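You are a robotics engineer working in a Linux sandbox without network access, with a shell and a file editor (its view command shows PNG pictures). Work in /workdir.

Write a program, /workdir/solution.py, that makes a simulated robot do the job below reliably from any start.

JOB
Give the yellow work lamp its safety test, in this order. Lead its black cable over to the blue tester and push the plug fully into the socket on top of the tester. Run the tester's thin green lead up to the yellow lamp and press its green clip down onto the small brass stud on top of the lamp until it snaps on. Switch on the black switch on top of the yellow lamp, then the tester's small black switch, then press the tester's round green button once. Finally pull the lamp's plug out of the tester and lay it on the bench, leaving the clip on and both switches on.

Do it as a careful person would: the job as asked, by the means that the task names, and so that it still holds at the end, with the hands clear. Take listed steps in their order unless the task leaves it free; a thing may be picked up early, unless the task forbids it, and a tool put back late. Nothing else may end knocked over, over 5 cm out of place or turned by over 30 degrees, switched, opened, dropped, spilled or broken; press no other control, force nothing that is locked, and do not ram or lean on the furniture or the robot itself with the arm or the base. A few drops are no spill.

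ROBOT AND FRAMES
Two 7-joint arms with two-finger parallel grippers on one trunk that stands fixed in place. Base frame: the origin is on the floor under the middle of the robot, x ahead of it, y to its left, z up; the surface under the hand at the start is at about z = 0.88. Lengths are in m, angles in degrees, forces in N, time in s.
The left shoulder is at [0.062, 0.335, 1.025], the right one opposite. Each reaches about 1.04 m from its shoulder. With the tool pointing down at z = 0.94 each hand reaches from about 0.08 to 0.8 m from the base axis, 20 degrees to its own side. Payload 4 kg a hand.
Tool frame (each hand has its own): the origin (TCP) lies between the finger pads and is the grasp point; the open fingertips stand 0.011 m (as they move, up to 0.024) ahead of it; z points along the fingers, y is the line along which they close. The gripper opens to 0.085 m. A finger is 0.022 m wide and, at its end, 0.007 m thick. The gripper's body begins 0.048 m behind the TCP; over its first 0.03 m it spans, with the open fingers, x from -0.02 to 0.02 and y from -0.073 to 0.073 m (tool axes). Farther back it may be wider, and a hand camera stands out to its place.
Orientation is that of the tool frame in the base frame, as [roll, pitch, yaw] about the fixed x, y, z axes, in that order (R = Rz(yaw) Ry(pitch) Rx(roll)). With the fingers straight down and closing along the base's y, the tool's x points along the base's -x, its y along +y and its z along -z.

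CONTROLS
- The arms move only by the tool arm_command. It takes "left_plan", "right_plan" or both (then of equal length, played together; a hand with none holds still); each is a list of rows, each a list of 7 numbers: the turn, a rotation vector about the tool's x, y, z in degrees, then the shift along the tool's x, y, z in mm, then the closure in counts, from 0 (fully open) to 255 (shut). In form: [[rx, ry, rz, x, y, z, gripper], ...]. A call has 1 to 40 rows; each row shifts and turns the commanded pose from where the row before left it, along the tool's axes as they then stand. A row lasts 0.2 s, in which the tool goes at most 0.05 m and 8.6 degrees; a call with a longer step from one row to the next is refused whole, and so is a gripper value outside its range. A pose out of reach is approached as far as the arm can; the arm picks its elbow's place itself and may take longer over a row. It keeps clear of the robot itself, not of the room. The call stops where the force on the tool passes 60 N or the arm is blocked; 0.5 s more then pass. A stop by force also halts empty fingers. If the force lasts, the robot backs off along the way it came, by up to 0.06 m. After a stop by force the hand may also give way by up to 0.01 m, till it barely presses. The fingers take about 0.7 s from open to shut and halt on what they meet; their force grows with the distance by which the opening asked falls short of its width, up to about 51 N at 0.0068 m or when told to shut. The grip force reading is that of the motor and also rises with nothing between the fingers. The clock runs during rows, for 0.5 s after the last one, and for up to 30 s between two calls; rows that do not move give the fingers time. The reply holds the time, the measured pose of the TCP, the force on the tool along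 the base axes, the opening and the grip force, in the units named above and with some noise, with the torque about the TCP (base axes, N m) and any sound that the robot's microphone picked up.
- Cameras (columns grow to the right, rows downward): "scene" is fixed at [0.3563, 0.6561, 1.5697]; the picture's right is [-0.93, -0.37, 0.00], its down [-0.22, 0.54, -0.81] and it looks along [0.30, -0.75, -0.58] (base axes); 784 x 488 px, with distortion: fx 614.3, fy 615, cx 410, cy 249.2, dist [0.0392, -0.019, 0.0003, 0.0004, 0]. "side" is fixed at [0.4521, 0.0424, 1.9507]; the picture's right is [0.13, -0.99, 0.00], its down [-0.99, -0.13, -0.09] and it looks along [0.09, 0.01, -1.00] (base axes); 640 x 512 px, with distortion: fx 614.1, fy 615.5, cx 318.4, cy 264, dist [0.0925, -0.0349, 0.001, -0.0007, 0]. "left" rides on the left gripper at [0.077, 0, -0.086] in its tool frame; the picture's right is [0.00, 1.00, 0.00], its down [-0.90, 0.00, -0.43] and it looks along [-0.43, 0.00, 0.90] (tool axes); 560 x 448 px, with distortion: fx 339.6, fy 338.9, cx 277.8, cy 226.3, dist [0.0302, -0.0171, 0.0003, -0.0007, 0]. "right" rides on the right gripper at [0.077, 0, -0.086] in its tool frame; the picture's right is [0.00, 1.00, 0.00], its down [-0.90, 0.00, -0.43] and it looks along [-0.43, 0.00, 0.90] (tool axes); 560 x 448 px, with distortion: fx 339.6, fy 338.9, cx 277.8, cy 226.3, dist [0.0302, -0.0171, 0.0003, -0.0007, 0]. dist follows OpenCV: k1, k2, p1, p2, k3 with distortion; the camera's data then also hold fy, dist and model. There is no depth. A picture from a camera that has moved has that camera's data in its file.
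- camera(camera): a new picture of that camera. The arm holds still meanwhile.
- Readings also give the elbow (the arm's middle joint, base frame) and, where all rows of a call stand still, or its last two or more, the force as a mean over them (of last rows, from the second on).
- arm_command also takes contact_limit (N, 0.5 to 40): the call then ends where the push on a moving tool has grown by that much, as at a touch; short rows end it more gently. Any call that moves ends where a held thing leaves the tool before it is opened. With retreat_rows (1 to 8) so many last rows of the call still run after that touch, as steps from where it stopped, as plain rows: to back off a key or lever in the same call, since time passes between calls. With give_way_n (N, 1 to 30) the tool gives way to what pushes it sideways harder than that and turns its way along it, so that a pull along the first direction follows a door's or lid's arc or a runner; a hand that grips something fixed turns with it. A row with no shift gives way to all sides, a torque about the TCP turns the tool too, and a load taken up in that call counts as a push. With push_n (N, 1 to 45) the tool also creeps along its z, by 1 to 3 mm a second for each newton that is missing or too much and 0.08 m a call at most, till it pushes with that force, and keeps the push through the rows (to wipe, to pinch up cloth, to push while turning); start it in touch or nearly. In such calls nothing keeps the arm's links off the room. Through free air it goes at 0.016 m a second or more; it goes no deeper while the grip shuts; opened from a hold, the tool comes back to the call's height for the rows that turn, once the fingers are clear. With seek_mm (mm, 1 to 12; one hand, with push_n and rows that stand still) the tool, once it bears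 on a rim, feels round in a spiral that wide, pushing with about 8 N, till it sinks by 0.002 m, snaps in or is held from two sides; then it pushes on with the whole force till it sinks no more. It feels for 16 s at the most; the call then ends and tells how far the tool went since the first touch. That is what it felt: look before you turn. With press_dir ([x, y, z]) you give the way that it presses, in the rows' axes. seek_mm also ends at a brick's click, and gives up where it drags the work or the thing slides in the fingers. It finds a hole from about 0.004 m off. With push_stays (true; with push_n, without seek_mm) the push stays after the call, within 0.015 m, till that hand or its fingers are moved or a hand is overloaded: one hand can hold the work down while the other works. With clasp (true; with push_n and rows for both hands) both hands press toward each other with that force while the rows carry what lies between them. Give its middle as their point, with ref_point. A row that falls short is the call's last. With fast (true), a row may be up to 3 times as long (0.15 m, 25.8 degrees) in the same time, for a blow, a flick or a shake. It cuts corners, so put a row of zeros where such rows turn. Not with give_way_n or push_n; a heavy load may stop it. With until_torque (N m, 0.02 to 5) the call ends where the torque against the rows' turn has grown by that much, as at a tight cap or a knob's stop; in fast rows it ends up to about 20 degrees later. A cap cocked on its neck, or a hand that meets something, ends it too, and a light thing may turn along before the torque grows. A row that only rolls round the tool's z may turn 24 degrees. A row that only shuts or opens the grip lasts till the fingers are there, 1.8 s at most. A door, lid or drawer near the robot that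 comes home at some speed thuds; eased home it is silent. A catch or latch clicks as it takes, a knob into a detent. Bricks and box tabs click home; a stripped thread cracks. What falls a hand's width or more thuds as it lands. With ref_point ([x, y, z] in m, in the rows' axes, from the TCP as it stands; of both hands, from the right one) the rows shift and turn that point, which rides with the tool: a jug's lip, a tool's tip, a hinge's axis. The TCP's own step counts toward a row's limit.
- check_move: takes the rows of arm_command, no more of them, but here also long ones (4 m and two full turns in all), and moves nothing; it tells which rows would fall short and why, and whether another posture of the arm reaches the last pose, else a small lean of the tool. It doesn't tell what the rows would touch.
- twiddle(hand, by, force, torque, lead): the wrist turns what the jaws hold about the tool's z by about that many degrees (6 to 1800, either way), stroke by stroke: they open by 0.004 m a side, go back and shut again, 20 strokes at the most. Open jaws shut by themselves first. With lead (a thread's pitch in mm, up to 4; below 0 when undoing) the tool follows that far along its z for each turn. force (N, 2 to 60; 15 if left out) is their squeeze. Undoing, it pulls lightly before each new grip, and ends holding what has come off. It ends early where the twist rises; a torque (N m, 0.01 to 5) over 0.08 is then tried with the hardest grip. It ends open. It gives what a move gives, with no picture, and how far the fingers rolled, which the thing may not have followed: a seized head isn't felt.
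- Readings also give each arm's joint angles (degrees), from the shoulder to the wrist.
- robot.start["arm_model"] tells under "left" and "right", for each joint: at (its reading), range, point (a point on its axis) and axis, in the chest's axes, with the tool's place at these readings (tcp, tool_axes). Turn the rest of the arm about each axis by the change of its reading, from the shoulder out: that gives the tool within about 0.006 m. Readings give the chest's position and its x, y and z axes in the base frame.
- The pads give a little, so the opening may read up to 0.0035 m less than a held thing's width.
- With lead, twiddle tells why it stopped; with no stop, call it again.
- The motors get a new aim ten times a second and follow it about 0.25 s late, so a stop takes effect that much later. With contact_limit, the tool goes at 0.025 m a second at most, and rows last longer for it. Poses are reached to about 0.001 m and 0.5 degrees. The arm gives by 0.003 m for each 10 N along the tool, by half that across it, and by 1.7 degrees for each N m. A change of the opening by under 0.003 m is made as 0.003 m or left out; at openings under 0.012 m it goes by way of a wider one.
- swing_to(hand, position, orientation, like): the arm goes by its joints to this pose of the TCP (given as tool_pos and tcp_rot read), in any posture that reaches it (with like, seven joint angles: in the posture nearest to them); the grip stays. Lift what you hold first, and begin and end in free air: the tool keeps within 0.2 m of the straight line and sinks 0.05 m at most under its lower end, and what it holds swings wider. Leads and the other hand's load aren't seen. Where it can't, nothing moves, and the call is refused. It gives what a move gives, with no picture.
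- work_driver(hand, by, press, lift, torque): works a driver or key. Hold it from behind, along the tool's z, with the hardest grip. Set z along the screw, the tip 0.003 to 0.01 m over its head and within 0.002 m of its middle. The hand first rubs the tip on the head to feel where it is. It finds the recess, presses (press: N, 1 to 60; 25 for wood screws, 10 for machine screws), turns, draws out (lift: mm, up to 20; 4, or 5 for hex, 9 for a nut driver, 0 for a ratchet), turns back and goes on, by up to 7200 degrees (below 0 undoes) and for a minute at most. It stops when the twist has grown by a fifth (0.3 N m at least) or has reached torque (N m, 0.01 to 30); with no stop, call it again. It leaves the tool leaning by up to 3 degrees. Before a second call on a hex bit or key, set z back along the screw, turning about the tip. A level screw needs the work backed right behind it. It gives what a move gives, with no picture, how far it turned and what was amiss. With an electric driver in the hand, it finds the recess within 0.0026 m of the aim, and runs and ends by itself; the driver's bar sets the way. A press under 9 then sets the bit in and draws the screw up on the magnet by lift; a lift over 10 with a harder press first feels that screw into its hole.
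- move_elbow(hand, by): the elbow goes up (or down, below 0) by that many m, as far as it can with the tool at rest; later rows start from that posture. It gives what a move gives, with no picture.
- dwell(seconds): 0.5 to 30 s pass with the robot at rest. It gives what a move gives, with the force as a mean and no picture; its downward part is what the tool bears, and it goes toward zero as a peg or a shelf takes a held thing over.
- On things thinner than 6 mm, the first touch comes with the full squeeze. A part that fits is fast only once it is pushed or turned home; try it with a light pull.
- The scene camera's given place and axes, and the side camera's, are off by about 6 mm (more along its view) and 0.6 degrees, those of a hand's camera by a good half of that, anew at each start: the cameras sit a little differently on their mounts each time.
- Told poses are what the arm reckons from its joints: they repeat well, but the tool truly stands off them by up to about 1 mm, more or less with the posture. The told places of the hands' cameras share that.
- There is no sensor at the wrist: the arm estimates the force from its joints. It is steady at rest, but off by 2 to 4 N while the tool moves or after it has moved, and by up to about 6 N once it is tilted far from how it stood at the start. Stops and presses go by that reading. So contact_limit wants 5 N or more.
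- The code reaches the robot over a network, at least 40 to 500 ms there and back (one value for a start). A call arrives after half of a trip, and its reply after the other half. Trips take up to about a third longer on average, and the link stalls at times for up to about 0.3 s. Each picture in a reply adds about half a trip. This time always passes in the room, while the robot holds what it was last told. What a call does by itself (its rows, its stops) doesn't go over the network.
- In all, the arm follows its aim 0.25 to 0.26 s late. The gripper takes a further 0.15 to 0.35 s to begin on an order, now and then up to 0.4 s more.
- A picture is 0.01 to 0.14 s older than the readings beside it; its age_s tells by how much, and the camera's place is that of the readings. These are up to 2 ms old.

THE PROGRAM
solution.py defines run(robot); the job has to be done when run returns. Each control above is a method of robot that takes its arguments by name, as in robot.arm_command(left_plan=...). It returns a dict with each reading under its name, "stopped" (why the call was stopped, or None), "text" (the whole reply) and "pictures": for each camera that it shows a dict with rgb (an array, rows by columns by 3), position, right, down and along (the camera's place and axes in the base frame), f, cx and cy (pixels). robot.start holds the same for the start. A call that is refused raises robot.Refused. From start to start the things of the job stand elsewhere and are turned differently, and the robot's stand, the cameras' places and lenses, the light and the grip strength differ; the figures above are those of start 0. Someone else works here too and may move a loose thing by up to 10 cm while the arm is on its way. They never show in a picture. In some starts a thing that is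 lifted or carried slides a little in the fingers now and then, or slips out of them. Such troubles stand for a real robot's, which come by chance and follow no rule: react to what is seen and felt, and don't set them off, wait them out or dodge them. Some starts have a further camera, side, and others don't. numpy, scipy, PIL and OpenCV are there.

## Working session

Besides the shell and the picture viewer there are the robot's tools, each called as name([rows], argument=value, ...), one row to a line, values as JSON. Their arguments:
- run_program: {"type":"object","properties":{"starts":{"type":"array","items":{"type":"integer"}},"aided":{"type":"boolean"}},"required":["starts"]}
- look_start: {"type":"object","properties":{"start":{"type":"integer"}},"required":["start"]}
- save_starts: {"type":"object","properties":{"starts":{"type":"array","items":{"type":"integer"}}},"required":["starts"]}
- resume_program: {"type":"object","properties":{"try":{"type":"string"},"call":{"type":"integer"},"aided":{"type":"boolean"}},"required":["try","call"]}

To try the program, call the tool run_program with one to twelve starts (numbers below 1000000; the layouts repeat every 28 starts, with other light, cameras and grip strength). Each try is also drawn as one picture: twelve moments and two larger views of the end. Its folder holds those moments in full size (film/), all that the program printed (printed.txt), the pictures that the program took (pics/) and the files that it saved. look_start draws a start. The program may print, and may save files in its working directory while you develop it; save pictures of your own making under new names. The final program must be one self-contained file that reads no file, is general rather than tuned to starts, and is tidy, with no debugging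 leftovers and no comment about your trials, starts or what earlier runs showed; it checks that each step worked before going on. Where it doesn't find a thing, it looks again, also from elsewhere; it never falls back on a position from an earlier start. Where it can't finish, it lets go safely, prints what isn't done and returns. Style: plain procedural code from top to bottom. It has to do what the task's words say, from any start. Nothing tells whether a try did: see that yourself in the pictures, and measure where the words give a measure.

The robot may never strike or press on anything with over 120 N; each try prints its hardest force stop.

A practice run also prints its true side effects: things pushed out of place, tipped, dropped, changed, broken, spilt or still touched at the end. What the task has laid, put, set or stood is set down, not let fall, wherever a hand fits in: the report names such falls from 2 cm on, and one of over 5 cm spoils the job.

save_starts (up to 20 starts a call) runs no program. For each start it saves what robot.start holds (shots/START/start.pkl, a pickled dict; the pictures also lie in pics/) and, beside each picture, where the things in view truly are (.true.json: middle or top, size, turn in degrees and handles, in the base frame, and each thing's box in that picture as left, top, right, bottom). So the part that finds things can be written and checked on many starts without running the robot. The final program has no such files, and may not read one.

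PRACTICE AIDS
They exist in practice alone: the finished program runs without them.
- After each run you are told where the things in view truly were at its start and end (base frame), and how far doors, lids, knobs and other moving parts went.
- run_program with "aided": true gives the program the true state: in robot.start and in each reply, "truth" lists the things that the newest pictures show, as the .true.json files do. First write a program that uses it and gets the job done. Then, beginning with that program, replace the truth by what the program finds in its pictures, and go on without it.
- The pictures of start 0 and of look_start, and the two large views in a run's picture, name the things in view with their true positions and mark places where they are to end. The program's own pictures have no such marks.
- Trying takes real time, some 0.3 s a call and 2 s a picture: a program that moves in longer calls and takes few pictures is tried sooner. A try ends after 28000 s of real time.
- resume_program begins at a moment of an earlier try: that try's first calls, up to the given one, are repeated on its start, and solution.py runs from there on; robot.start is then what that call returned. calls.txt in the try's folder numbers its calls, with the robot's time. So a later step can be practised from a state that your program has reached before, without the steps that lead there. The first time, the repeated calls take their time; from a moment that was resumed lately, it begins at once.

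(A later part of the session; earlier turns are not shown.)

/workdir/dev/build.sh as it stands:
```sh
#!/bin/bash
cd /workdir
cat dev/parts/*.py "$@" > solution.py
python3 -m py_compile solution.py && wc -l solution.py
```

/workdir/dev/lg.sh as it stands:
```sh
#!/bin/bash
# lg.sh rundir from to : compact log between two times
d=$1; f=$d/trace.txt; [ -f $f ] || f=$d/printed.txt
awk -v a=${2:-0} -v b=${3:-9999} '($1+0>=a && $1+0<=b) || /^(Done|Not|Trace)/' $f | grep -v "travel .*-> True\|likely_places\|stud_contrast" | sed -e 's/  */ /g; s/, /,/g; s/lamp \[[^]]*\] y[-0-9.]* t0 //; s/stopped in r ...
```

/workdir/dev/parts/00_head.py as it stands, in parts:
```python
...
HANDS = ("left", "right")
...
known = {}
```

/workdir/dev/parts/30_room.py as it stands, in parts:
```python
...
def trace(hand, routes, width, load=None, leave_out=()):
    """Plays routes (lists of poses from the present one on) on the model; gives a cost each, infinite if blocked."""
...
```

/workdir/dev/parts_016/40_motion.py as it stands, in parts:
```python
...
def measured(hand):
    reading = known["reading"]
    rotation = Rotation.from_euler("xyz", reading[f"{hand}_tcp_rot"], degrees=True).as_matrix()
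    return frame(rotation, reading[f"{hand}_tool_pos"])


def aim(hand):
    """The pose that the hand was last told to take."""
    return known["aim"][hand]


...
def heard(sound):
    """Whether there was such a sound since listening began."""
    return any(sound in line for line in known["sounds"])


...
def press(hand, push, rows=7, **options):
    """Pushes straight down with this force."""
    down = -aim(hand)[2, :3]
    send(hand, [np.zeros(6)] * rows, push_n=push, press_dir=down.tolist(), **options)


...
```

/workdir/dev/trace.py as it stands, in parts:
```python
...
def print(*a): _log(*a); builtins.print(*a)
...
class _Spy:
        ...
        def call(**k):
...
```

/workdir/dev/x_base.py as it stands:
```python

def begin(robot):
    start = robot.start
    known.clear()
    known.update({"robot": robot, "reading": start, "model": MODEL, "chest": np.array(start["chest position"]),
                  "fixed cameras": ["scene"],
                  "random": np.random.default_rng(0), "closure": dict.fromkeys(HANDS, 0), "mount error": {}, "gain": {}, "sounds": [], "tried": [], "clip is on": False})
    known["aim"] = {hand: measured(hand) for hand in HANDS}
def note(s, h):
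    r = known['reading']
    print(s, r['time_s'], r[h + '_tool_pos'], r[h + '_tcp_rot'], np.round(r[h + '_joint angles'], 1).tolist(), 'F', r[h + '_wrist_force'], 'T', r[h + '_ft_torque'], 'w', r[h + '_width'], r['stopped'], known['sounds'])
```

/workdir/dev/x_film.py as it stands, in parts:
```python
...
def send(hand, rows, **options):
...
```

```bash
cd /workdir && cat dev/parts/80_steps.py dev/parts/99_run.py
```

```text
# ---------------------------------------------------------------- the steps of the test

def above_home(pose):
    return pose[2, 3] - placed(known["tester"], PLUG_HOME)[2]


def seated(pose):
    return min((goal for goal, _ in socket_goals()), key=lambda goal: turn_between(goal, pose))


def push_plug_home(hand):
    """Pushes the held plug down into the socket, feeling for the holes if its pins stand on the face."""
    listen()
    move(hand, shifted(aim(hand), -(above_home(held_pose(hand)) + 0.002) * UP), pace=0.002, contact_limit=8)
    if above_home(held_pose(hand)) > 0.0135:
        press(hand, 15, seek_mm=6)
    press(hand, 25)
    if above_home(held_pose(hand)) > 0.0115 and not heard("snap"):
        return False
    press_till_snap(hand, (45,))
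    known["plug"] = held_pose(hand)
    let_go(hand, known["grip width"] + 0.016)
    return True


def insert_plug(hand):
    """Takes the held plug to the socket, lines it up with the help of the other hand's camera and pushes it in."""
    goal = best_goal(hand, "plug", socket_goals()) if known["firm"] else None
    if not (lift(hand) and lead_round_lamp(hand, socket_goals()[0][0] if goal is None else goal)) or goal is None:
        return False
    for aside in (0.0, 0.0, 0.004, -0.004):
        if not carry(hand, "plug", shifted(goal, 0.042 * UP)):
            return False
        closing = measured(hand)[:3, 1]
        side = look_at(other_hand(hand), held_pose(hand)[:3, 3], 0.24, lambda ways: 4 * (1 - np.abs(ways @ closing)))
        check_hold(hand, "plug", [view for view in (take_picture(hand), side) if view])
        above = shifted(goal, 0.024 * UP + aside * np.cross(closing, UP))
        settle_at(hand, above @ inverse(known["hold"]))
        if not holds(hand):
            return False
        if push_plug_home(hand):
            return True
        move(hand, shifted(aim(hand), 0.03 * UP), pace=0.01)
    return False


def look_at_plug():
    """Checks on the plug in the socket with both hands' cameras, from where they are, or else looks for it."""
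    views = [take_picture(hand) for hand in HANDS]
    if heard("snap") and socket_is_filled(views):
        return True
    pose, share = fit(views, SHAPES["plug"], known["plug"], (0.003, 0.003, 0.006, 4, 4, 4), (16, 10, 6, 3, 2))
    if share < 0.3:
        return socket_is_filled(views) or find_loose("plug")
    known["plug"] = pose
    return True


def hover_over(top, leave_out):
    """Brings shut fingertips over a point; gives the hand and the pose in which they touch it."""
    poses = np.array([backed(tool_pose(top, heading, tilt), tip_reach(0))
                      for heading in range(-90, 91, 15) for tilt in (0, 10, 20)])
    choices = []
    for hand in HANDS:
        costs = awkwardness(hand, poses, 0.0, None, leave_out + ("other arm",)) + angle_between(poses[:, :3, 2], -UP) / 20
        costs += distance_between(poses, aim(hand)) + turn_between(poses, aim(hand)) / 200
        costs += (angle_between(poses[:, :3, 0], (1, 0, 0)) / 90) ** 2
        choices += [(cost, hand, pose) for cost, pose in zip(costs, poses) if np.isfinite(cost)]
    for _, hand, pose in sorted(choices, key=lambda choice: choice[0])[:4]:
        park(other_hand(hand))
        want_fingers(hand, 0)
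        if travel(hand, shifted(pose, 0.05 * UP)):
            return hand, pose
    return None, None


def press_on_plug():
    """Presses a plug that stands in the socket down with the fingertips."""
    hand, touch = hover_over(placed(known["plug"], PLUG_HALF * UP), ("plug", "socket"))
    if hand:
        move(hand, shifted(touch, 0.01 * UP), pace=0.015)
        move(hand, shifted(touch, -0.02 * UP), pace=0.003, contact_limit=10)
        press_till_snap(hand, (25, 45))
        move(hand, shifted(aim(hand), 0.07 * UP), pace=0.02)


def plug_in():
    """The plug is home once it snaps in, or when it looks home and hard presses bring no snap."""
    presses = 0
    for _ in range(9):
        if plug_in_socket():
            press_on_plug()
            presses += 1
        elif not find_loose("plug"):
            return False
        elif not plug_in_socket():
            hand = take_hold("plug", socket_goals())
            if hand and not insert_plug(hand):
                put_away(hand, "plug")
        if plug_in_socket() and not look_at_plug():
            return False
        if plug_in_socket() and (heard("snap") or presses > 2 and above_home(known["plug"]) < 0.002):
            known["plug"] = seated(known["plug"])
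            return True
    return False


def stud_goals():
    """The clip's poses on the stud; its lead had better leave toward the tester and clear of the switch."""
    home = placed(known["lamp"], CLIP_HOME)
    to_tester, to_switch = bearing(placed(known["tester"], LEAD_START) - home), bearing(-known["lamp"][:3, 0])
    return [(frame(turn(UP, lead + 90), home), (wrapped(lead - to_tester) / 100) ** 2 + 2 * (abs(wrapped(lead - to_switch)) < 50))
            for lead in range(0, 360, 20)]


def snap_clip(hand):
    """Takes the held clip to the stud and presses till it snaps."""
    for _ in range(2):
        view = holds(hand) and check_lamp(hand, load_of("clip", known["hold"]))
        goal = best_goal(hand, "clip", stud_goals()) if view and holds(hand) else None
        if goal is None or not carry(hand, "clip", shifted(goal, 0.02 * UP)):
            return False
        check_hold(hand, "clip", [take_picture(hand)])
        settle_at(hand, shifted(goal, 0.008 * UP) @ inverse(known["hold"]))
        listen()
        move(hand, shifted(aim(hand), -0.02 * UP), pace=0.002, contact_limit=6)
        touches = holds(hand) and abs(held_pose(hand)[2, 3] - goal[2, 3]) < 0.011
        if touches and not press_till_snap(hand, (18, 30)):
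            press(hand, 20, seek_mm=4)
            press_till_snap(hand, (45,))
        if heard("snap"):
            known["clip"] = goal
            let_go(hand, BARREL + 0.016)
            return True
        move(hand, shifted(aim(hand), 0.03 * UP), pace=0.01)
    return False


def clip_is_on(view):
    pose, share = fit([view], SHAPES["clip"], known["clip"], (0.002, 0.002, 0.002, 2, 2, 20), (12, 8, 5, 3, 2))
    return share > 0.3 and distance_between(pose, known["clip"]) < 0.008


def clip_on():
    hand = nearer_hand(known["lamp"][:3, 3])
    park(other_hand(hand))
    check_lamp(hand)
    for _ in range(5):
        if not find_loose("clip"):
            return False
        if heard("snap") and np.linalg.norm(known["clip"][:3, 3] - placed(known["lamp"], CLIP_HOME)) < 0.006:
            known["clip is on"] = True
            return True
        hand = take_hold("clip", stud_goals())
        if hand is None:
            continue
        if not (lift(hand) and snap_clip(hand)):
            put_away(hand, "clip")
        elif clip_is_on(take_picture(hand)):
            known["clip is on"] = True
            return True
    return False


def pivot_of(name):
    """The frame at a switch's pivot: the lever turns about x, and toward y for on."""
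    if name == "lamp":
        return known["lamp"] @ frame(position=LAMP_PIVOT)
    return known["tester"] @ frame(turn(UP, -90), TESTER_PIVOT)


def switch_strokes(name):
    """Ways to grip a lever and turn it over that keep off the case under it, as tool poses, and a cost for each."""
    corners = [(x, y, tip_reach(0.02), 0.0015) for x in (-0.011, 0.011) for y in (-0.019, 0.019)]
    balls = np.vstack([corners, hand_balls(0.022)])
    case = [named_boxes()["lamp head" if name == "lamp" else "tester"]]
    strokes, costs = [], []
    for around, lean, end in itertools.product(range(0, 360, 15), range(-90, 91, 6), (-15, -5)):
        leans = pivot_of(name) @ np.array([frame(turn((1, 0, 0), angle)) for angle in np.linspace(30, end, 4)])
        for height in np.arange(0.012, 0.0211, 0.001):
            stroke = leans @ grip_pose((0, 0, height), around, lean, 0.007, 0.01)
            stroke = np.array([backed(stroke[0], 0.035), *stroke, backed(stroke[-1], 0.02)])
            centres = balls[:, :3] @ stroke[:, :3, :3].transpose(0, 2, 1) + stroke[:, None, :3, 3]
            if (room_at(centres, case) > balls[:, 3]).all():
                strokes.append(stroke)
                costs.append(100 * height + abs(math.sin(math.radians(2 * around))) / 2 + (end + 15) / 5)
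                break
    return inverse(pivot_of(name)) @ np.array(strokes), np.array(costs)


def turn_lever(hand, name, stroke):
    """Grips the lever and turns it about its pivot, which neither pushes nor tips what it sits on."""
    want_fingers(hand, 0.022)
    if not travel(hand, pivot_of(name) @ stroke[0]):
        return False
    if name == "lamp":
        pose, share = fit([take_picture(hand)], SHAPES["lamp"], known["lamp"], (0.002, 0.002, 0.0002, 0.1, 0.1, 1))
        if share < 0.3:
            return False
        place_lamp(pose, [])
    poses = pivot_of(name) @ stroke
    if not np.isfinite(trace(hand, [poses[1:]], 0.022, None, (f"{name} switch", "lamp head", "tester"))[0]):
        return False
    listen()
    if move(hand, poses[1], pace=0.005, contact_limit=8):
        set_fingers(hand, 0)
        if 0.005 < opening(hand) < 0.02:
            move(hand, *poses[2:5], pace=0.015)
        set_fingers(hand, 0.022)
    forget_strain(hand)
    move(hand, backed(aim(hand), 0.02), pace=0.015)
    return switch_is_on(take_picture(hand), pivot_of(name)) or heard("click")


def switch_on(name):
    strokes, stroke_costs = switch_strokes(name)
    tried = {hand: np.zeros(len(strokes)) for hand in HANDS}
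    for attempt in range(5):
        if attempt and name == "lamp":
            view = check_lamp(nearer_hand(known["lamp"][:3, 3]))
            if view and switch_is_on(view, pivot_of(name)):
                return True
        poses = pivot_of(name) @ strokes
        costs = {}
        for hand in HANDS:
            cost = awkwardness(hand, poses.reshape(-1, 4, 4), 0.022, None, (f"{name} switch", "lamp head" if name == "lamp" else "tester", "other arm"))
            costs[hand] = cost.reshape(len(poses), -1).mean(axis=1) + stroke_costs + tried[hand]
            costs[hand] += distance_between(poses[:, 0], aim(hand)) + turn_between(poses[:, 0], aim(hand)) / 200
        hand = min(HANDS, key=lambda hand: costs[hand].min())
        best = np.argmin(costs[hand])
        if not np.isfinite(costs[hand][best]):
            return False
        park(other_hand(hand))
        if turn_lever(hand, name, strokes[best]):
            return True
        tried[hand] += 2 * (turn_between(strokes[:, 1], strokes[best, 1]) < 25)
    return False


def display(hand):
    """What the tester's display shows, as a unit vector of grey values."""
    view, steps = take_picture(hand), np.linspace(-1, 1, 60)
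    points = placed(known["tester"], DISPLAY + grid(0.016 * steps, 0.045 * steps, 0.0))
    grey = sample(cv2.GaussianBlur(view["rgb"][..., 1], (0, 0), 1.5), project(view, points)).ravel()
    return unit(grey - grey.mean())


def run_test():
    """Presses the button once and waits till the display changes again, at the test's end."""
    hand, touch = hover_over(placed(known["tester"], BUTTON), ("button", "tester"))
    if hand is None:
        return False
    ready = display(hand)
    for limit in (12, 25, 40):
        listen()
        move(hand, shifted(touch, 0.01 * UP), pace=0.015)
        move(hand, shifted(touch, -0.02 * UP), pace=0.003, contact_limit=limit)
        move(hand, shifted(touch, 0.05 * UP), pace=0.02)
        running = display(hand)
        if heard("click") or running @ ready < 0.8:
            for _ in range(6):
                call("dwell", seconds=2)
                if display(hand) @ running < 0.8:
                    break
            return True
    return False


def pull_plug(hand):
    """Pulls the gripped plug straight up; tells whether it came out and is still held."""
    start = aim(hand)
    if move(hand, shifted(start, 0.024 * UP), pace=0.003):
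        move(hand, shifted(start, 0.055 * UP), pace=0.008)
    forget_strain(hand)
    return holds(hand) and above_home(held_pose(hand)) > 0.03


def plug_on_bench():
    return known["plug"][2, 3] < BENCH_Z + 0.037


def unplug():
    """Takes the plug to the bench; one that was set down there may well tip against something black and not show."""
    known["cable"] = np.zeros((0, 3))
    for _ in range(6):
        in_socket = plug_in_socket()
        hand = take_hold("plug", [])
        if hand and (pull_plug(hand) if in_socket else lift(hand)):
            check_hold(hand, "plug", [take_picture(hand)])
            if lay_down(hand, "plug"):
                if not look_closely("plug", known.pop("plug")[:3, 3], 0.62, 0.15) or plug_on_bench():
                    return True
                continue
        elif hand:
            known["tried"].append((hand, aim(hand)))
            known["plug"] = held_pose(hand) if holds(hand) else known["taken from"]
            let_go(hand, known["grip width"] + SPARE)
        if not find_loose("plug"):
            return False
        if plug_on_bench():
            return True
    return False


def get_ready():
    for hand in HANDS:
        if measured(hand)[2, 3] < 1.2:
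            move(hand, shifted(measured(hand), 0.07 * UP))
        swing_to_rest(hand)
    for shift in (0.0, 0.05, -0.05):
        survey(shift)
        if "lamp" in known and find_tester():
            return True
    return False


def still_set():
    """Whether the clip and both switches have stayed on."""
    hand = nearer_hand(placed(known["tester"], TESTER_PIVOT))
    park(other_hand(hand))
    tester = look_at(hand, placed(known["tester"], TESTER_PIVOT), 0.24, from_above, unseen=("tester switch",))
    hand = nearer_hand(known["lamp"][:3, 3])
    park(other_hand(hand))
    lamp = check_lamp(hand)
    if not (tester and lamp):
        return False
    return clip_is_on(lamp) and switch_is_on(lamp, pivot_of("lamp")) and switch_is_on(tester, pivot_of("tester"))


def clear_away():
    """Lays down whatever is still held and takes both hands out of the way."""
    for hand in HANDS:
        if holds(hand):
            lay_down(hand, known["held"])
    for hand in HANDS:
        park(hand)


def run(robot):
    start = robot.start
    known.clear()
    known.update({"robot": robot, "reading": start, "model": start["arm_model"],
                  "chest": np.array(start["chest position"]), "random": np.random.default_rng(0),
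                  "fixed cameras": [camera for camera in start["pictures"] if camera not in HANDS],
                  "closure": dict.fromkeys(HANDS, 0), "grip width": OPEN, "mount error": {}, "gain": {},
                  "sounds": [], "tried": [], "clip is on": False})
    known["aim"] = {hand: measured(hand) for hand in HANDS}
    steps = [("find the tester and the lamp", get_ready),
             ("plug the lamp into the tester", plug_in),
             ("snap the clip onto the stud", clip_on),
             ("switch the lamp on", lambda: switch_on("lamp")),
             ("switch the tester on", lambda: switch_on("tester")),
             ("press the test button", run_test),
             ("unplug the lamp and lay the plug on the bench", unplug),
             ("see that the clip and both switches are still on", still_set)]
    try:
        while steps and steps[0][1]():
            print("Done:", steps.pop(0)[0])
    except (robot.Refused, ArithmeticError, LookupError, ValueError, cv2.error) as trouble:
        print("Giving up:", repr(trouble))
    for words, _ in steps:
        print("Not done:", words)
    clear_away()
```

```bash
cd /workdir && cat > dev/x_push.py <<'EOF'

def note(s, h):
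    r = known['reading']
    print(s, r[h + '_tool_pos'], 'F', r[h + '_wrist_force'], r['stopped'], known['sounds'])
def see():
    print([(t['centre'], t['tilt'], t['foot_top_z']) for t in call('camera', camera='scene')['truth'] if 'lamp plug' in t['name']])
def run(robot):
    begin(robot); h = min(HANDS, key=lambda h: measured(h)[2, 3]); known['closure'][h] = 255
    note('start', h)
    press(h, 45); note('45', h); see()
    for k in range(8):
        ok = send(h, [np.r_[0, 0, 0, -0.7 * aim(h)[2, :3]]] * 2 + [np.zeros(6)] * 2)
        note(f'row {k}', h)
        if heard('snap') or not ok: break
    see()
    press(h, 2, rows=5); note('end', h); see()
EOF
dev/build.sh dev/model0.py dev/x_base.py dev/x_push.py; grep -n "#5[0-3] " runs/017_start7/trace.txt | cut -c1-260; cat dev/trace.py
```

```text
1831 solution.py
97:  96.0    #50 arm_c R 4  [549.6, -194.2, 1043.3] [180.0, -0.1, 0.3] q [2, 30, -23, 70, 12, 83, -24] F [-1.6, -1.4, 0.4] w 0.0 
98:  98.4    #51 arm_c R 12 {'contact_limit': 10} [549.7, -194.4, 1030.5] [180.0, -0.1, 0.3] q [2, 30, -23, 71, 12, 81, -24] F [-0.6, -1.8, 0.5] w 0.0 ['stopped in row 9 (right hand): the force on the tool changed']
99: 100.4    #52 arm_c R 7 {'push_n': 25} [549.5, -194.3, 1030.3] [180.0, -0.3, 0.3] q [2, 30, -23, 72, 12, 80, -24] F [-6.2, -4.0, 25.4] w 0.0 
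100: 102.4    #53 arm_c R 7 {'push_n': 45} [549.5, -194.8, 1028.8] [-180.0, -0.6, 0.3] q [2, 30, -23, 72, 12, 80, -24] F [-8.8, -6.1, 45.7] w 0.0 


# ---- development tracing
import pickle, time as _time, builtins, traceback
_LINES = []
def _log(*a): _LINES.append(" ".join(map(str, a)))
def print(*a): _log(*a); builtins.print(*a)
LOG = {"views": [], "depth": 0}
def _short(x):
    if isinstance(x, np.ndarray) and x.shape == (4, 4):
        return f"[{np.round(x[:3, 3] * 1000, 1).tolist()} {np.round(Rotation.from_matrix(x[:3, :3]).as_euler('xyz', degrees=True), 1).tolist()}]"
    if isinstance(x, np.ndarray): return str(np.round(x, 3).tolist()) if x.size < 7 else f"arr{x.shape}"
    if isinstance(x, dict): return f"v{x.get('id')}" if 'rgb' in x else 'dict'
    if isinstance(x, (list, tuple)): return "(" + ",".join(_short(y) for y in x[:3]) + (f"..{len(x)})" if len(x) > 3 else ")")
    if isinstance(x, float): return f"{x:.3f}"
    return 'fn' if callable(x) else str(x)
def _say(*a): _log(f"{known['reading']['time_s']:6.1f}", "  " * LOG["depth"], *a)
def _wrap(name, enter=True):
    f = globals()[name]
    def g(*a, **k):
        if enter: _say(name, *[_short(x) for x in a]); LOG["depth"] += 1
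        t = _time.process_time()
        try: r = f(*a, **k)
        finally:
            if enter: LOG["depth"] -= 1
        if not (name == 'fit' and LOG.get('quiet')):
            _say(name, *([] if enter else [_short(x) for x in a if not (isinstance(x, tuple) and len(x) in (3, 6))][:3]), "->", _short(r), *([f"cpu {_time.process_time() - t:.1f}"] if _time.process_time() - t > 0.5 else []))
        return r
    globals()[name] = g
_pose_in = pose_in
def pose_in(*a):
    LOG['quiet'] = True
    try: return _pose_in(*a)
    finally: LOG['quiet'] = False
for _n in "check_hold swing_elbow_in close_on still_set pull_plug map_cable survey find_tester find_lamp find_loose check_lamp take_hold lay_down insert_plug push_plug_home snap_clip turn_lever lead_round_lamp switch_on run_test press_on_plug put_away unplug".split(): _wrap(_n)
for _n in "fit pose_in likely_places plan_carry best_goal switch_is_on socket_is_filled clip_is_on stud_evidence cable_near travel".split(): _wrap(_n, False)
_move = move
def move(hand, *poses, **k):
    q = joints(hand)[None]; a = arm_chain(hand, q)[0][0]
    if len(poses) == 3 and 'contact_limit' not in k:
        for p in poses:
            for g in between(a, p, np.arange(1, 16) / 15): q = step_joints(hand, q, g[None], 3)
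            a = p
    r = _move(hand, *poses, **k)
    if len(poses) == 3 and 'contact_limit' not in k:
        e = np.linalg.norm(arm_chain(hand, q)[1][0, 3] - arm_chain(hand, joints(hand)[None])[1][0, 3])
        if e > 0.03: _say('ELBOW OFF', round(e, 3), 'predicted', np.round(q[0]).astype(int).tolist())
    return r
_display = display
def display(hand):
    d = _display(hand); _say('display', round(float(d @ LOG.get('d', d)), 2)); LOG['d'] = d; return d
class _Spy:
    def __init__(self, robot): self.r = robot; self.Refused = robot.Refused; self.start = robot.start; self.n = 0
    def __getattr__(self, name):
        def call(**k):
            self.n += 1
            r = getattr(self.r, name)(**k)
            if name == 'camera':
                LOG['truth'] = r.get('truth', []); return r
            hs = [h for h in HANDS if h + '_plan' in k or k.get('hand') == h] or ['left']; h = hs[0]
            extra = [l[:60] for l in r['text'].split('\n') if l and not l.startswith(('left_', 'right_', 'left joints', 'right joints', 'chest', 'time_s', 'stops so'))]
            _log(f"{r['time_s']:6.1f}", "  " * LOG["depth"], f"#{self.n}", name[:5], ''.join(x[0].upper() for x in hs), len(k.get(h + '_plan', [])), {a: b for a, b in k.items() if a in ('push_n', 'seek_mm', 'contact_limit')} or '',
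                  np.round(np.array(r[h + '_tool_pos']) * 1000, 1).tolist(), r[h + '_tcp_rot'], 'q', np.round(r[h + '_joint angles']).astype(int).tolist(), 'F', r[h + '_wrist_force'], 'w', r[h + '_width'], extra or '')
            return r
        return call
_take_picture = take_picture
def take_picture(camera):
    v = _take_picture(camera); v['id'] = known['robot'].n; v['truth'] = LOG.get('truth'); LOG['views'].append(v)
    ts = [f"{t['name'].split()[-1]} {t['centre']} y{t.get('yaw')} t{t.get('tilt')}" for t in v['truth'] or [] if t['name'] in ('yellow task lamp plug', 'green earth clip', 'yellow task lamp')]
    _say(f"#{v['id']} pic", camera, *(ts if LOG['depth'] != 1 or 'tester' in known else []))
    return v
_run = run
def run(robot):
    try: _run(_Spy(robot))
    finally:
        open('trace.txt', 'w').write("\n".join(_LINES) + "\n")
        keep = lambda v: {k: x for k, x in v.items() if k not in ('black', 'yellow', 'green', 'blue', 'red', 'rgb')}
        pickle.dump({'views': [keep(v) for v in LOG['views']], 'known': {k: x for k, x in known.items() if k not in ('robot', 'survey', 'reading')}}, open('views.pkl', 'wb'))
```

resume_program(try="017_start7", call=52, aided=true)

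```text
start 7: the program ran to its end; ended at 114 s after 12 calls; force stops 1, the hardest at 62 N; side effects: task lamp plug is still touched; picture: runs/023_start7/film.png
truly, at the start (base frame, m): yellow task lamp plug middle [0.822, 0.161, 0.902], turned -116.0 degrees; test outlet on top of the appliance tester middle [0.55, -0.195, 0.958], turned 90.0 degrees; yellow task lamp middle [0.55, 0.272, 0.967], turned 169.0 degrees; yellow task lamp switch middle [0.551, 0.277, 1.06], turned to -0.0 degrees (shut 0.0, open 60.0); appliance tester power switch middle [0.515, -0.035, 0.95], turned to -0.0 degrees (shut 0.0, open 60.0); appliance tester test button middle [0.52, -0.09, 0.944], slid to -0.0 (shut 0.0, open 0.004); voltage pen switch middle [0.367, -0.333, 0.908], turned to -0.0 degrees (shut 0.0, open 60.0); voltage pen middle [0.357, -0.385, 0.891], turned 170.0 degrees; heat gun dial middle [0.455, -0.6, 1.095], turned to 0.0 degrees (shut 0.0, open 120.0); electrician bench second drawer middle [0.476, -0.312, 0.762], slid to 0.0 (shut 0.0, open 0.34); earth test lead middle [0.409, -0.034, 0.883]; heat gun lead middle [0.712, -0.528, 1.041]; red task lamp switch middle [0.595, 0.43, 1.06], turned to -0.0 degrees (shut 0.0, open 60.0); green earth clip middle [0.47, 0.12, 0.897], turned -90.0 degrees; white flex offcut middle [0.332, 0.025, 0.883]; ceiling rose middle [0.71, 0.21, 1.467], turned -88.0 degrees
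truly, at the end (base frame, m): yellow task lamp plug middle [0.55, -0.195, 0.983], turned -90.0 degrees; test outlet on top of the appliance tester middle [0.55, -0.195, 0.958], turned 90.0 degrees; yellow task lamp middle [0.55, 0.272, 0.967], turned 169.0 degrees; yellow task lamp switch middle [0.551, 0.277, 1.06], turned to -0.0 degrees (shut 0.0, open 60.0); appliance tester power switch middle [0.515, -0.035, 0.95], turned to -0.0 degrees (shut 0.0, open 60.0); appliance tester test button middle [0.52, -0.09, 0.944], slid to -0.0 (shut 0.0, open 0.004); yellow task lamp lead middle [0.578, -0.038, 0.929]; appliance tester lead middle [0.757, -0.199, 0.917]; earth test lead middle [0.409, -0.034, 0.883]; voltage pen switch middle [0.367, -0.333, 0.908], turned to -0.0 degrees (shut 0.0, open 60.0); red task lamp switch middle [0.595, 0.43, 1.06], turned to -0.0 degrees (shut 0.0, open 60.0); appliance tester plug middle [0.841, -0.17, 1.04], turned -90.0 degrees; voltage pen middle [0.357, -0.385, 0.891], turned 170.0 degrees; electrician bench second drawer middle [0.476, -0.312, 0.762], slid to 0.0 (shut 0.0, open 0.34); white flex offcut middle [0.332, 0.025, 0.883]; ceiling rose middle [0.71, 0.31, 1.467], turned -89.0 degrees
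truly, parts that move: yellow task lamp switch turns from 0 (shut) to 60 (open) degrees: -0 at the start, -0 to -0 on the way, -0 at the end; appliance tester power switch turns from 0 (shut) to 60 (open) degrees: -0 at the start, -0 to -0 on the way, -0 at the end; appliance tester test button slides from 0 (shut) to 4 (open) mm: -0 at the start, -0 to -0 on the way, -0 at the end; voltage pen switch turns from 0 (shut) to 60 (open) degrees: -0 at the start, -0 to -0 on the way, -0 at the end; heat gun dial turns from 0 (shut) to 120 (open) degrees: 0 at the start, 0 to 0 on the way, 0 at the end; electrician bench second drawer slides from 0 (shut) to 340 (open) mm: 0 at the start, 0 to 0 on the way, 0 at the end; red task lamp switch turns from 0 (shut) to 60 (open) degrees: -0 at the start, -0 to -0 on the way, -0 at the end
start [0.5495, -0.1943, 1.0302] F [-6.2, -4.0, 25.4] None []
45 [0.5494, -0.1948, 1.0288] F [-8.8, -6.1, 45.7] None []
[([0.55, -0.195, 0.982], 1, [0.959, 1.005])]
row 0 [0.5494, -0.1948, 1.0288] F [-9.2, -6.1, 47.1] None []
row 1 [0.5493, -0.1948, 1.0288] F [-9.5, -6.5, 48.8] None []
row 2 [0.5493, -0.1948, 1.0287] F [-10.1, -6.8, 51.9] None []
row 3 [0.5493, -0.1949, 1.0287] F [-10.3, -6.8, 53.5] None []
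row 4 [0.5493, -0.1949, 1.0287] F [-10.6, -7.1, 55.2] None []
row 5 [0.5493, -0.1949, 1.0287] F [-11.2, -7.5, 58.2] None []
row 6 [0.5498, -0.1954, 1.0294] F [-2.6, -3.5, 4.0] stopped in row 3 (right hand): the force on the tool passed its limit at 62 N (the readings are from after the stop); the commanded pose is now the measured one []
[([0.55, -0.195, 0.982], 2, [0.959, 1.006])]
end [0.5503, -0.1952, 1.0295] F [-0.8, -2.3, 0.5] None []
[([0.55, -0.195, 0.983], 2, [0.959, 1.006])]
```

```bash
cd /workdir && W=230 dev/lg.sh runs/017_start7 60 150 | grep -v "fit \|travel \|socket_is\|likely" | head -70; ls runs/017_start7/pics | tr '\n' ' '
```

```text
Done: find the tester and the lamp
 60.7 #30 arm_c L 22 [539.3,-194.3,1044.1] [179.9,-39.9,0.1] q [73,44,26,58,18,60,-64] F [1.3,1.5,-2] w 0.036 
 60.7 #31 pic left plug [0.55,-0.194,1.021] y-90.0 t0 clip [0.47,0.12,0.897] y-90.0 t0
 60.7 check_hold left plug (v31)
 60.7 check_hold -> None
 62.1 #32 arm_c L 3 [539.3,-193.8,1026.2] [179.8,-39.7,0.2] q [73,44,26,60,18,57,-65] F [1.4,1.2,2.6] w 0.036 
 63.2 #33 arm_c L 2 [539.2,-194.8,1025.5] [179.8,-39.8,0.2] q [73,44,26,60,18,57,-65] F [1.6,2.1,2.2] w 0.036 
 63.2 push_plug_home left
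 65.9 #34 arm_c L 14 {'contact_limit': 8} [539.6,-195.3,1014.2] [179.9,-39.9,0.1] q [74,45,26,61,18,56,-66] F [1.5,0,1.5] w 0.036 ['STOP 10 (left hand)
 67.9 #35 arm_c L 7 {'push_n': 25} [539,-195.1,1007.6] [179.4,-40.6,0.3] q [74,45,26,63,19,53,-67] F [-2,3.8,22.2] w 0.036 
 69.9 #36 arm_c L 7 {'push_n': 45} [539.3,-195.1,1006.2] [178.9,-41.5,0.7] q [75,45,27,64,20,52,-68] F [-7.5,8,45] w 0.036 
 72.4 #37 arm_c L 7 [539.3,-195.3,1006.1] [179.4,-41.7,0.3] q [75,45,28,64,20,52,-68] F [0.8,0.6,5.2] w 0.036 ['STOP 7 (left hand): the arm was blocked; the comma']
 74.0 #38 arm_c L 5 {'push_n': 2} [539.4,-195.3,1006.2] [179.4,-41.5,0.3] q [75,45,27,64,20,52,-68] F [-1.1,0.9,-1.1] w 0.036 
 76.1 #39 arm_c L 1 [539.5,-195.2,1006.4] [179.5,-41.5,0.2] q [75,45,27,64,20,52,-68] F [1.1,1.5,3] w 0.0516 
 77.9 #40 arm_c L 6 [509.6,-194.5,1056.7] [178.9,-41.9,0.7] q [78,41,28,63,20,58,-68] F [0.2,1,-0.4] w 0.0516 
 77.9 push_plug_home -> True
 77.9 insert_plug -> True cpu 0.6
 77.9 #41 pic left plug [0.55,-0.195,0.984] y-90.0 t1 clip [0.47,0.12,0.897] y-90.0 t0
 77.9 #42 pic right plug [0.55,-0.195,0.984] y-90.0 t1 clip [0.47,0.12,0.897] y-90.0 t0
 77.9 press_on_plug
 83.0 #43 arm_c L 18 [416.9,361.7,1268.6] [179.5,-35,0.3] q [45,-22,29,90,19,75,-14] F [0.4,-1.2,1.2] w 0.0516 
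 84.7 #44 move_ L 0 [417.2,361.3,1268.5] [179.6,-35,0.3] q [24,-18,19,90,8,73,-4] F [0.7,-1.4,1.9] w 0.0516 
 85.9 #45 arm_c L 3 [417.1,361.3,1268.6] [179.5,-35,0.3] q [24,-19,19,90,8,73,-4] F [0.8,-1.4,1.9] w 0.0516 
 86.9 #46 arm_c L 2 [420.5,359.6,1269.6] [-179.8,-35,-0.1] q [24,-18,19,89,9,73,-4] F [0.7,-1,0.9] w 0.0516 
 89.0 #47 swing L 0 [420,359.9,1270.2] [-179.8,-35,0] q [-7,-16,1,88,-5,73,9] F [2.4,-1,0.5] w 0.0516 
 93.0 #48 arm_c R 11 [550.3,-195.1,1083.6] [180,-0.1,0.3] q [-4,32,-38,63,19,91,-29] F [-1.3,-0.2,-0.6] w 0.0 
 94.5 #49 move_ R 0 [550.2,-194.9,1083.2] [180,-0.1,0.3] q [3,29,-24,63,11,90,-23] F [-1.8,-0.8,-0.8] w 0.0 
 96.0 #50 arm_c R 4 [549.6,-194.2,1043.3] [180,-0.1,0.3] q [2,30,-23,70,12,83,-24] F [-1.6,-1.4,0.4] w 0.0 
 98.4 #51 arm_c R 12 {'contact_limit': 10} [549.7,-194.4,1030.5] [180,-0.1,0.3] q [2,30,-23,71,12,81,-24] F [-0.6,-1.8,0.5] w 0.0 ['STOP 9 (right hand)
 100.4 #52 arm_c R 7 {'push_n': 25} [549.5,-194.3,1030.3] [180,-0.3,0.3] q [2,30,-23,72,12,80,-24] F [-6.2,-4,25.4] w 0.0 
 102.4 #53 arm_c R 7 {'push_n': 45} [549.5,-194.8,1028.8] [-180,-0.6,0.3] q [2,30,-23,72,12,80,-24] F [-8.8,-6.1,45.7] w 0.0 
 104.5 #54 arm_c R 7 [549.4,-194.8,1028.8] [-179.9,-0.7,0.3] q [2,30,-23,72,12,79,-24] F [-10.1,-6.7,51.8] w 0.0 
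 106.1 #55 arm_c R 5 {'push_n': 2} [550.5,-194.6,1029.3] [-180,-0.1,0.3] q [2,30,-23,72,11,80,-24] F [0,-1.9,2.1] w 0.0 
 108.4 #56 arm_c R 5 [550,-193.8,1098] [-180,-0.1,0.3] q [4,29,-22,60,11,92,-23] F [-1,-0.9,-0.6] w 0.0 
 108.4 press_on_plug -> None cpu 1.0
 108.4 #57 pic left plug [0.55,-0.195,0.983] y-90.0 t2 lamp [0.55,0.272,0.967] y169.0 t0
 108.4 #58 pic right plug [0.55,-0.195,0.983] y-90.0 t2 lamp [0.55,0.272,0.967] y169.0 t0
 108.4 press_on_plug
 110.5 #59 arm_c R 4 [550.9,-196.1,1078.1] [179.9,0,-0.2] q [3,29,-22,64,11,89,-23] F [-0.9,-1.6,1.4] w 0.0 
 112.0 #60 arm_c R 4 [551.4,-195.5,1038] [179.9,0,-0.2] q [3,30,-22,70,11,82,-24] F [-0.6,-1.9,0.5] w 0.0 
 114.0 #61 arm_c R 12 {'contact_limit': 10} [551.4,-195.3,1029.3] [179.9,0,-0.2] q [3,30,-22,71,11,80,-24] F [-0.3,-1.8,1.8] w 0.0 ['STOP 7 (right hand)
 116.0 #62 arm_c R 7 {'push_n': 25} [551.1,-195.3,1029.1] [-179.9,-0.4,-0.2] q [3,30,-21,72,11,80,-24] F [-4,-3.9,25.8] w 0.0 
 118.0 #63 arm_c R 7 {'push_n': 45} [550.9,-195.3,1029] [-179.9,-0.7,-0.2] q [3,30,-21,72,11,79,-24] F [-7.7,-6,46] w 0.0 
 120.0 #64 arm_c R 7 [551.3,-195.1,1027.8] [-179.9,-0.8,-0.2] q [3,30,-21,72,11,79,-24] F [-8.3,-6.5,49.8] w 0.0 
 121.7 #65 arm_c R 5 {'push_n': 2} [551.6,-195.1,1028] [-179.9,0,-0.2] q [3,30,-21,72,10,80,-24] F [-0.2,-2,2.7] w 0.0 
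 123.3 #66 arm_c R 5 [551.5,-195.3,1096.7] [-179.9,0,-0.2] q [4,29,-21,60,10,92,-22] F [-0.9,-0.2,-1.1] w 0.0 
 123.3 press_on_plug -> None
 123.3 #67 pic left plug [0.55,-0.195,0.981] y-90.0 t2 lamp [0.55,0.272,0.967] y169.0 t0
 123.3 #68 pic right plug [0.55,-0.195,0.981] y-90.0 t2 lamp [0.55,0.272,0.967] y169.0 t0
 123.3 press_on_plug
 125.4 #69 arm_c R 4 [551.7,-196.2,1077.4] [-179.9,0.1,0.3] q [4,29,-21,64,10,89,-22] F [-1.3,-0.6,-0.2] w 0.0 
 126.8 #70 arm_c R 4 [551.7,-196.4,1037.3] [-179.9,0.1,0.3] q [3,30,-20,70,10,82,-22] F [-0.8,-0.6,-0.4] w 0.0 
 128.9 #71 arm_c R 12 {'contact_limit': 10} [551.7,-196.4,1027.8] [-179.9,0.1,0.3] q [3,30,-20,71,10,80,-22] F [-1.2,-0.8,0.2] w 0.0 ['STOP 7 (right hand)
 131.1 #72 arm_c R 7 {'push_n': 25} [551.4,-196.2,1027.7] [-179.8,-0.3,0.3] q [3,30,-20,72,10,80,-22] F [-5.4,-2.7,24.2] w 0.0 
 133.1 #73 arm_c R 7 {'push_n': 45} [551.2,-196.2,1027.6] [-179.8,-0.6,0.3] q [3,30,-20,72,10,79,-22] F [-9.5,-4.9,46.1] w 0.0 
 135.1 #74 arm_c R 7 [551.2,-196.2,1027.5] [-179.7,-0.7,0.3] q [3,30,-20,72,10,79,-22] F [-10.6,-5.5,52.3] w 0.0 
 136.8 #75 arm_c R 5 {'push_n': 2} [551.5,-196.2,1027.8] [-179.9,0.1,0.3] q [4,30,-20,72,10,80,-22] F [-1.8,-1,2.8] w 0.0 
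 138.4 #76 arm_c R 5 [551.4,-196,1096.1] [-179.9,0.1,0.3] q [5,29,-20,60,9,92,-21] F [-0.1,0,-0.4] w 0.0 
 138.4 press_on_plug -> None
 138.4 #77 pic left plug [0.55,-0.195,0.981] y-90.0 t2 lamp [0.55,0.272,0.967] y169.0 t0
 138.4 #78 pic right plug [0.55,-0.195,0.981] y-90.0 t2 lamp [0.55,0.272,0.967] y169.0 t0
 138.4 press_on_plug
 140.5 #79 arm_c R 4 [552.4,-196.4,1076.9] [-179.9,0,-0.2] q [4,29,-19,64,9,88,-22] F [-0.6,-1.2,-0.6] w 0.0 
 141.9 #80 arm_c R 4 [552.5,-196.1,1036.9] [-179.9,0,-0.2] q [4,30,-19,70,9,82,-22] F [-0.5,-0.5,-0.6] w 0.0 
 144.0 #81 arm_c R 12 {'contact_limit': 10} [552.5,-196.5,1027.9] [-179.9,0.1,-0.2] q [4,30,-19,71,9,80,-22] F [-1,-0.2,1.6] w 0.0 ['STOP 7 (right hand)
 146.0 #82 arm_c R 7 {'push_n': 25} [552.4,-196.4,1027.8] [-179.8,-0.4,-0.2] q [4,30,-19,72,9,80,-22] F [-4.9,-2.3,25.7] w 0.0 
 148.0 #83 arm_c R 7 {'push_n': 45} [552.3,-196.4,1027.7] [-179.7,-0.6,-0.2] q [4,30,-19,72,9,79,-22] F [-8.5,-4.2,44.3] w 0.0 
 150.0 #84 arm_c R 7 [552.3,-196.4,1027.6] [-179.7,-0.7,-0.2] q [4,30,-19,72,9,79,-22] F [-9.9,-4.9,52] w 0.0 
Done: plug the lamp into the tester
Done: snap the clip onto the stud
000_left.json 000_left.png 000_right.json 000_right.png 000_scene.json 000_scene.png 000_side.json 000_side.png 006_scene.json 006_scene.png 007_side.json 007_side.png 009_left.json 009_left.png 010_right.json 010_right.png 013_left.json 013_left.png 014_right.json 014_right.png 016_left.json 016_left.png 017_right.json 017_right.png 019_left.json 019_left.png 020_right.json 020_right.png 026_left.json 026_left.png 028_left.json 028_left.png 032_left.json 032_left.png 039_left.json 039_left.png 052_left.json 052_left.png 053_right.json 053_right.png 073_left.json 073_left.png 074_right.json 074_right.png 085_left.json 085_left.png 086_right.json 086_right.png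 097_left.json 097_left.png 098_right.json 098_right.png 109_left.json 109_left.png 110_right.json 110_right.png 114_left.json 114_left.png 116_left.json 116_left.png 119_left.json 119_left.png 122_left.json 122_left.png 129_left.json 129_left.png 131_left.json 131_left.png 140_left.json 140_left.png 142_left.json 142_left.png 149_left.json 149_left.png 160_right.json 160_right.png 163_right.json 163_right.png 167_right.json 167_right.png 170_right.json 170_right.png 172_right.json 172_right.png 174_right.json 174_right.png 176_right.json 176_right.png 178_right.json 178_right.png 181_right.json 181_right.png 188_right.json 188_right.png 194_right.json 194_right.png 202_right.json 202_right.png 205_right.json 205_right.png 208_right.json 208_right.png 213_left.json 213_left.png 
```

```bash
cd /workdir && for r in runs/01[2367]_start*; do python3 - "$r" <<'EOF'
import sys,re
r=sys.argv[1]
try: L=open(r+'/trace.txt').read().split('\n')
except: sys.exit()
out=[]; on=False
for l in L:
    if re.search(r'(push_plug_home|press_on_plug) ?(left|right)?$', l.strip()): on=True; out.append('|'+l.split()[1][:5])
    elif re.search(r'(push_plug_home|press_on_plug) ->', l): on=False
    elif on and ('push_n' in l or 'snap' in l):
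        m=re.search(r"arm_c (\w) \d+ (\{.*?\})? ?\[(.*?)\].*F \[(.*?)\]", l)
        if m:
            F=[round(float(x)) for x in m.group(4).split(',')]
            if "'push_n': 2}" in l: continue
            out.append(f"{m.group(1)}{re.sub(r'[^0-9,]','',m.group(2) or '')}:{F[0]},{F[1]},{F[2]}"+('*' if 'snap' in l else ''))
print(r[5:], ' '.join(out))
EOF
done
```

```text
013_start1 |push_ L15,6:0,-1,-2 |push_ L25:-2,5,22 L45:-2,0,-1 |press R25:-3,-3,25 R45:-4,-4,45*
013_start13 |push_ L25:-4,4,21 L45:-9,8,43*
013_start15 
013_start18 |push_ L15,6:1,-4,1 |push_ L15,6:-1,-3,0 L25:-7,5,22 L45:-2,0,2*
013_start19 |push_ L25:-1,5,21 L45:-7,10,44 L:-1,2,4*
013_start20 
013_start21 |push_ R25:-1,2,23 R45:-4,0,44 R:-2,0,47*
013_start23 |push_ L25:-8,7,21 L45:-2,2,1*
013_start26 |push_ R25:-4,-2,25 R45:-6,-2,44 |press R25:-7,-2,25 R45:-10,-2,45*
013_start27 |push_ L15,6:-2,0,1 L25:-12,6,23 L45:-14,9,44*
013_start3 |push_ R25:-2,-5,23 R45:-10,-6,44 |press R25:-3,0,24*
013_start8 |push_ L25:0,5,20 L45:1,2,1 |press R25:-4,-1,25 R45:-7,-3,45*
016_start1 |push_ L25:-5,4,22 L45:-4,0,2 |press R25:-3,-2,25 R45:-5,-2,45*
016_start15 |push_ L25:-2,0,22 L45:-2,1,6 |press R25:-5,-3,25 R45:-10,-5,45*
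016_start19 |push_ L25:-1,0,22 L45:-2,2,4*
016_start2 |push_ R15,6:3,1,1 R25:0,-2,23 R45:-3,-2,36
016_start20 
016_start3 |push_ R25:0,-3,24 R45:-8,-6,45*
016_start4 
016_start5 |push_ R25:-11,-3,25 R45:-13,-7,43*
016_start6 |push_ L15,6:-1,1,-1 L25:-7,8,22 L45:-4,2,1*
016_start7 |push_ L25:-1,0,24 L45:2,-2,2
016_start8 |push_ L25:0,2,20 L45:0,0,3*
016_start9 |push_ L25:-4,4,22 L45:-2,1,2*
017_start10 |push_ R25:-4,-1,23 R45:-14,-4,45 |press R25:-6,-2,25 R45:-11,-4,45 |press R25:-6,-2,25 R45:-10,-3,46 R:-11,-3,48*
017_start11 |push_ R25:-1,-2,24 R45:-4,-3,45 |press R25:-5,1,26 R45:-6,2,45*
017_start12 |push_ L25:1,8,23 L45:-4,12,44*
017_start14 |push_ R25:-8,-2,23 R45:-15,-2,44*
017_start16 |push_ L25:-7,1,21 L45:-3,0,5 |press R25:-3,-3,25*
017_start19 |push_ L25:1,0,22 L45:0,2,2*
017_start20 
017_start22 |push_ R25:-5,-2,22 R45:-12,-6,45*
017_start24 |push_ R25:0,-2,23 R45:-3,-5,45*
017_start25 |push_ R25:-9,3,24 R45:-12,3,44*
017_start4 |push_ L15,6:1,0,0 L25:-5,6,25 L45:-7,10,43
017_start7 |push_ L25:-2,4,22 L45:-8,8,45 |press R25:-6,-4,25 R45:-9,-6,46 |press R25:-4,-4,26 R45:-8,-6,46 |press R25:-5,-3,24 R45:-10,-5,46 |press R25:-5,-2,26 R45:-8,-4,44
```

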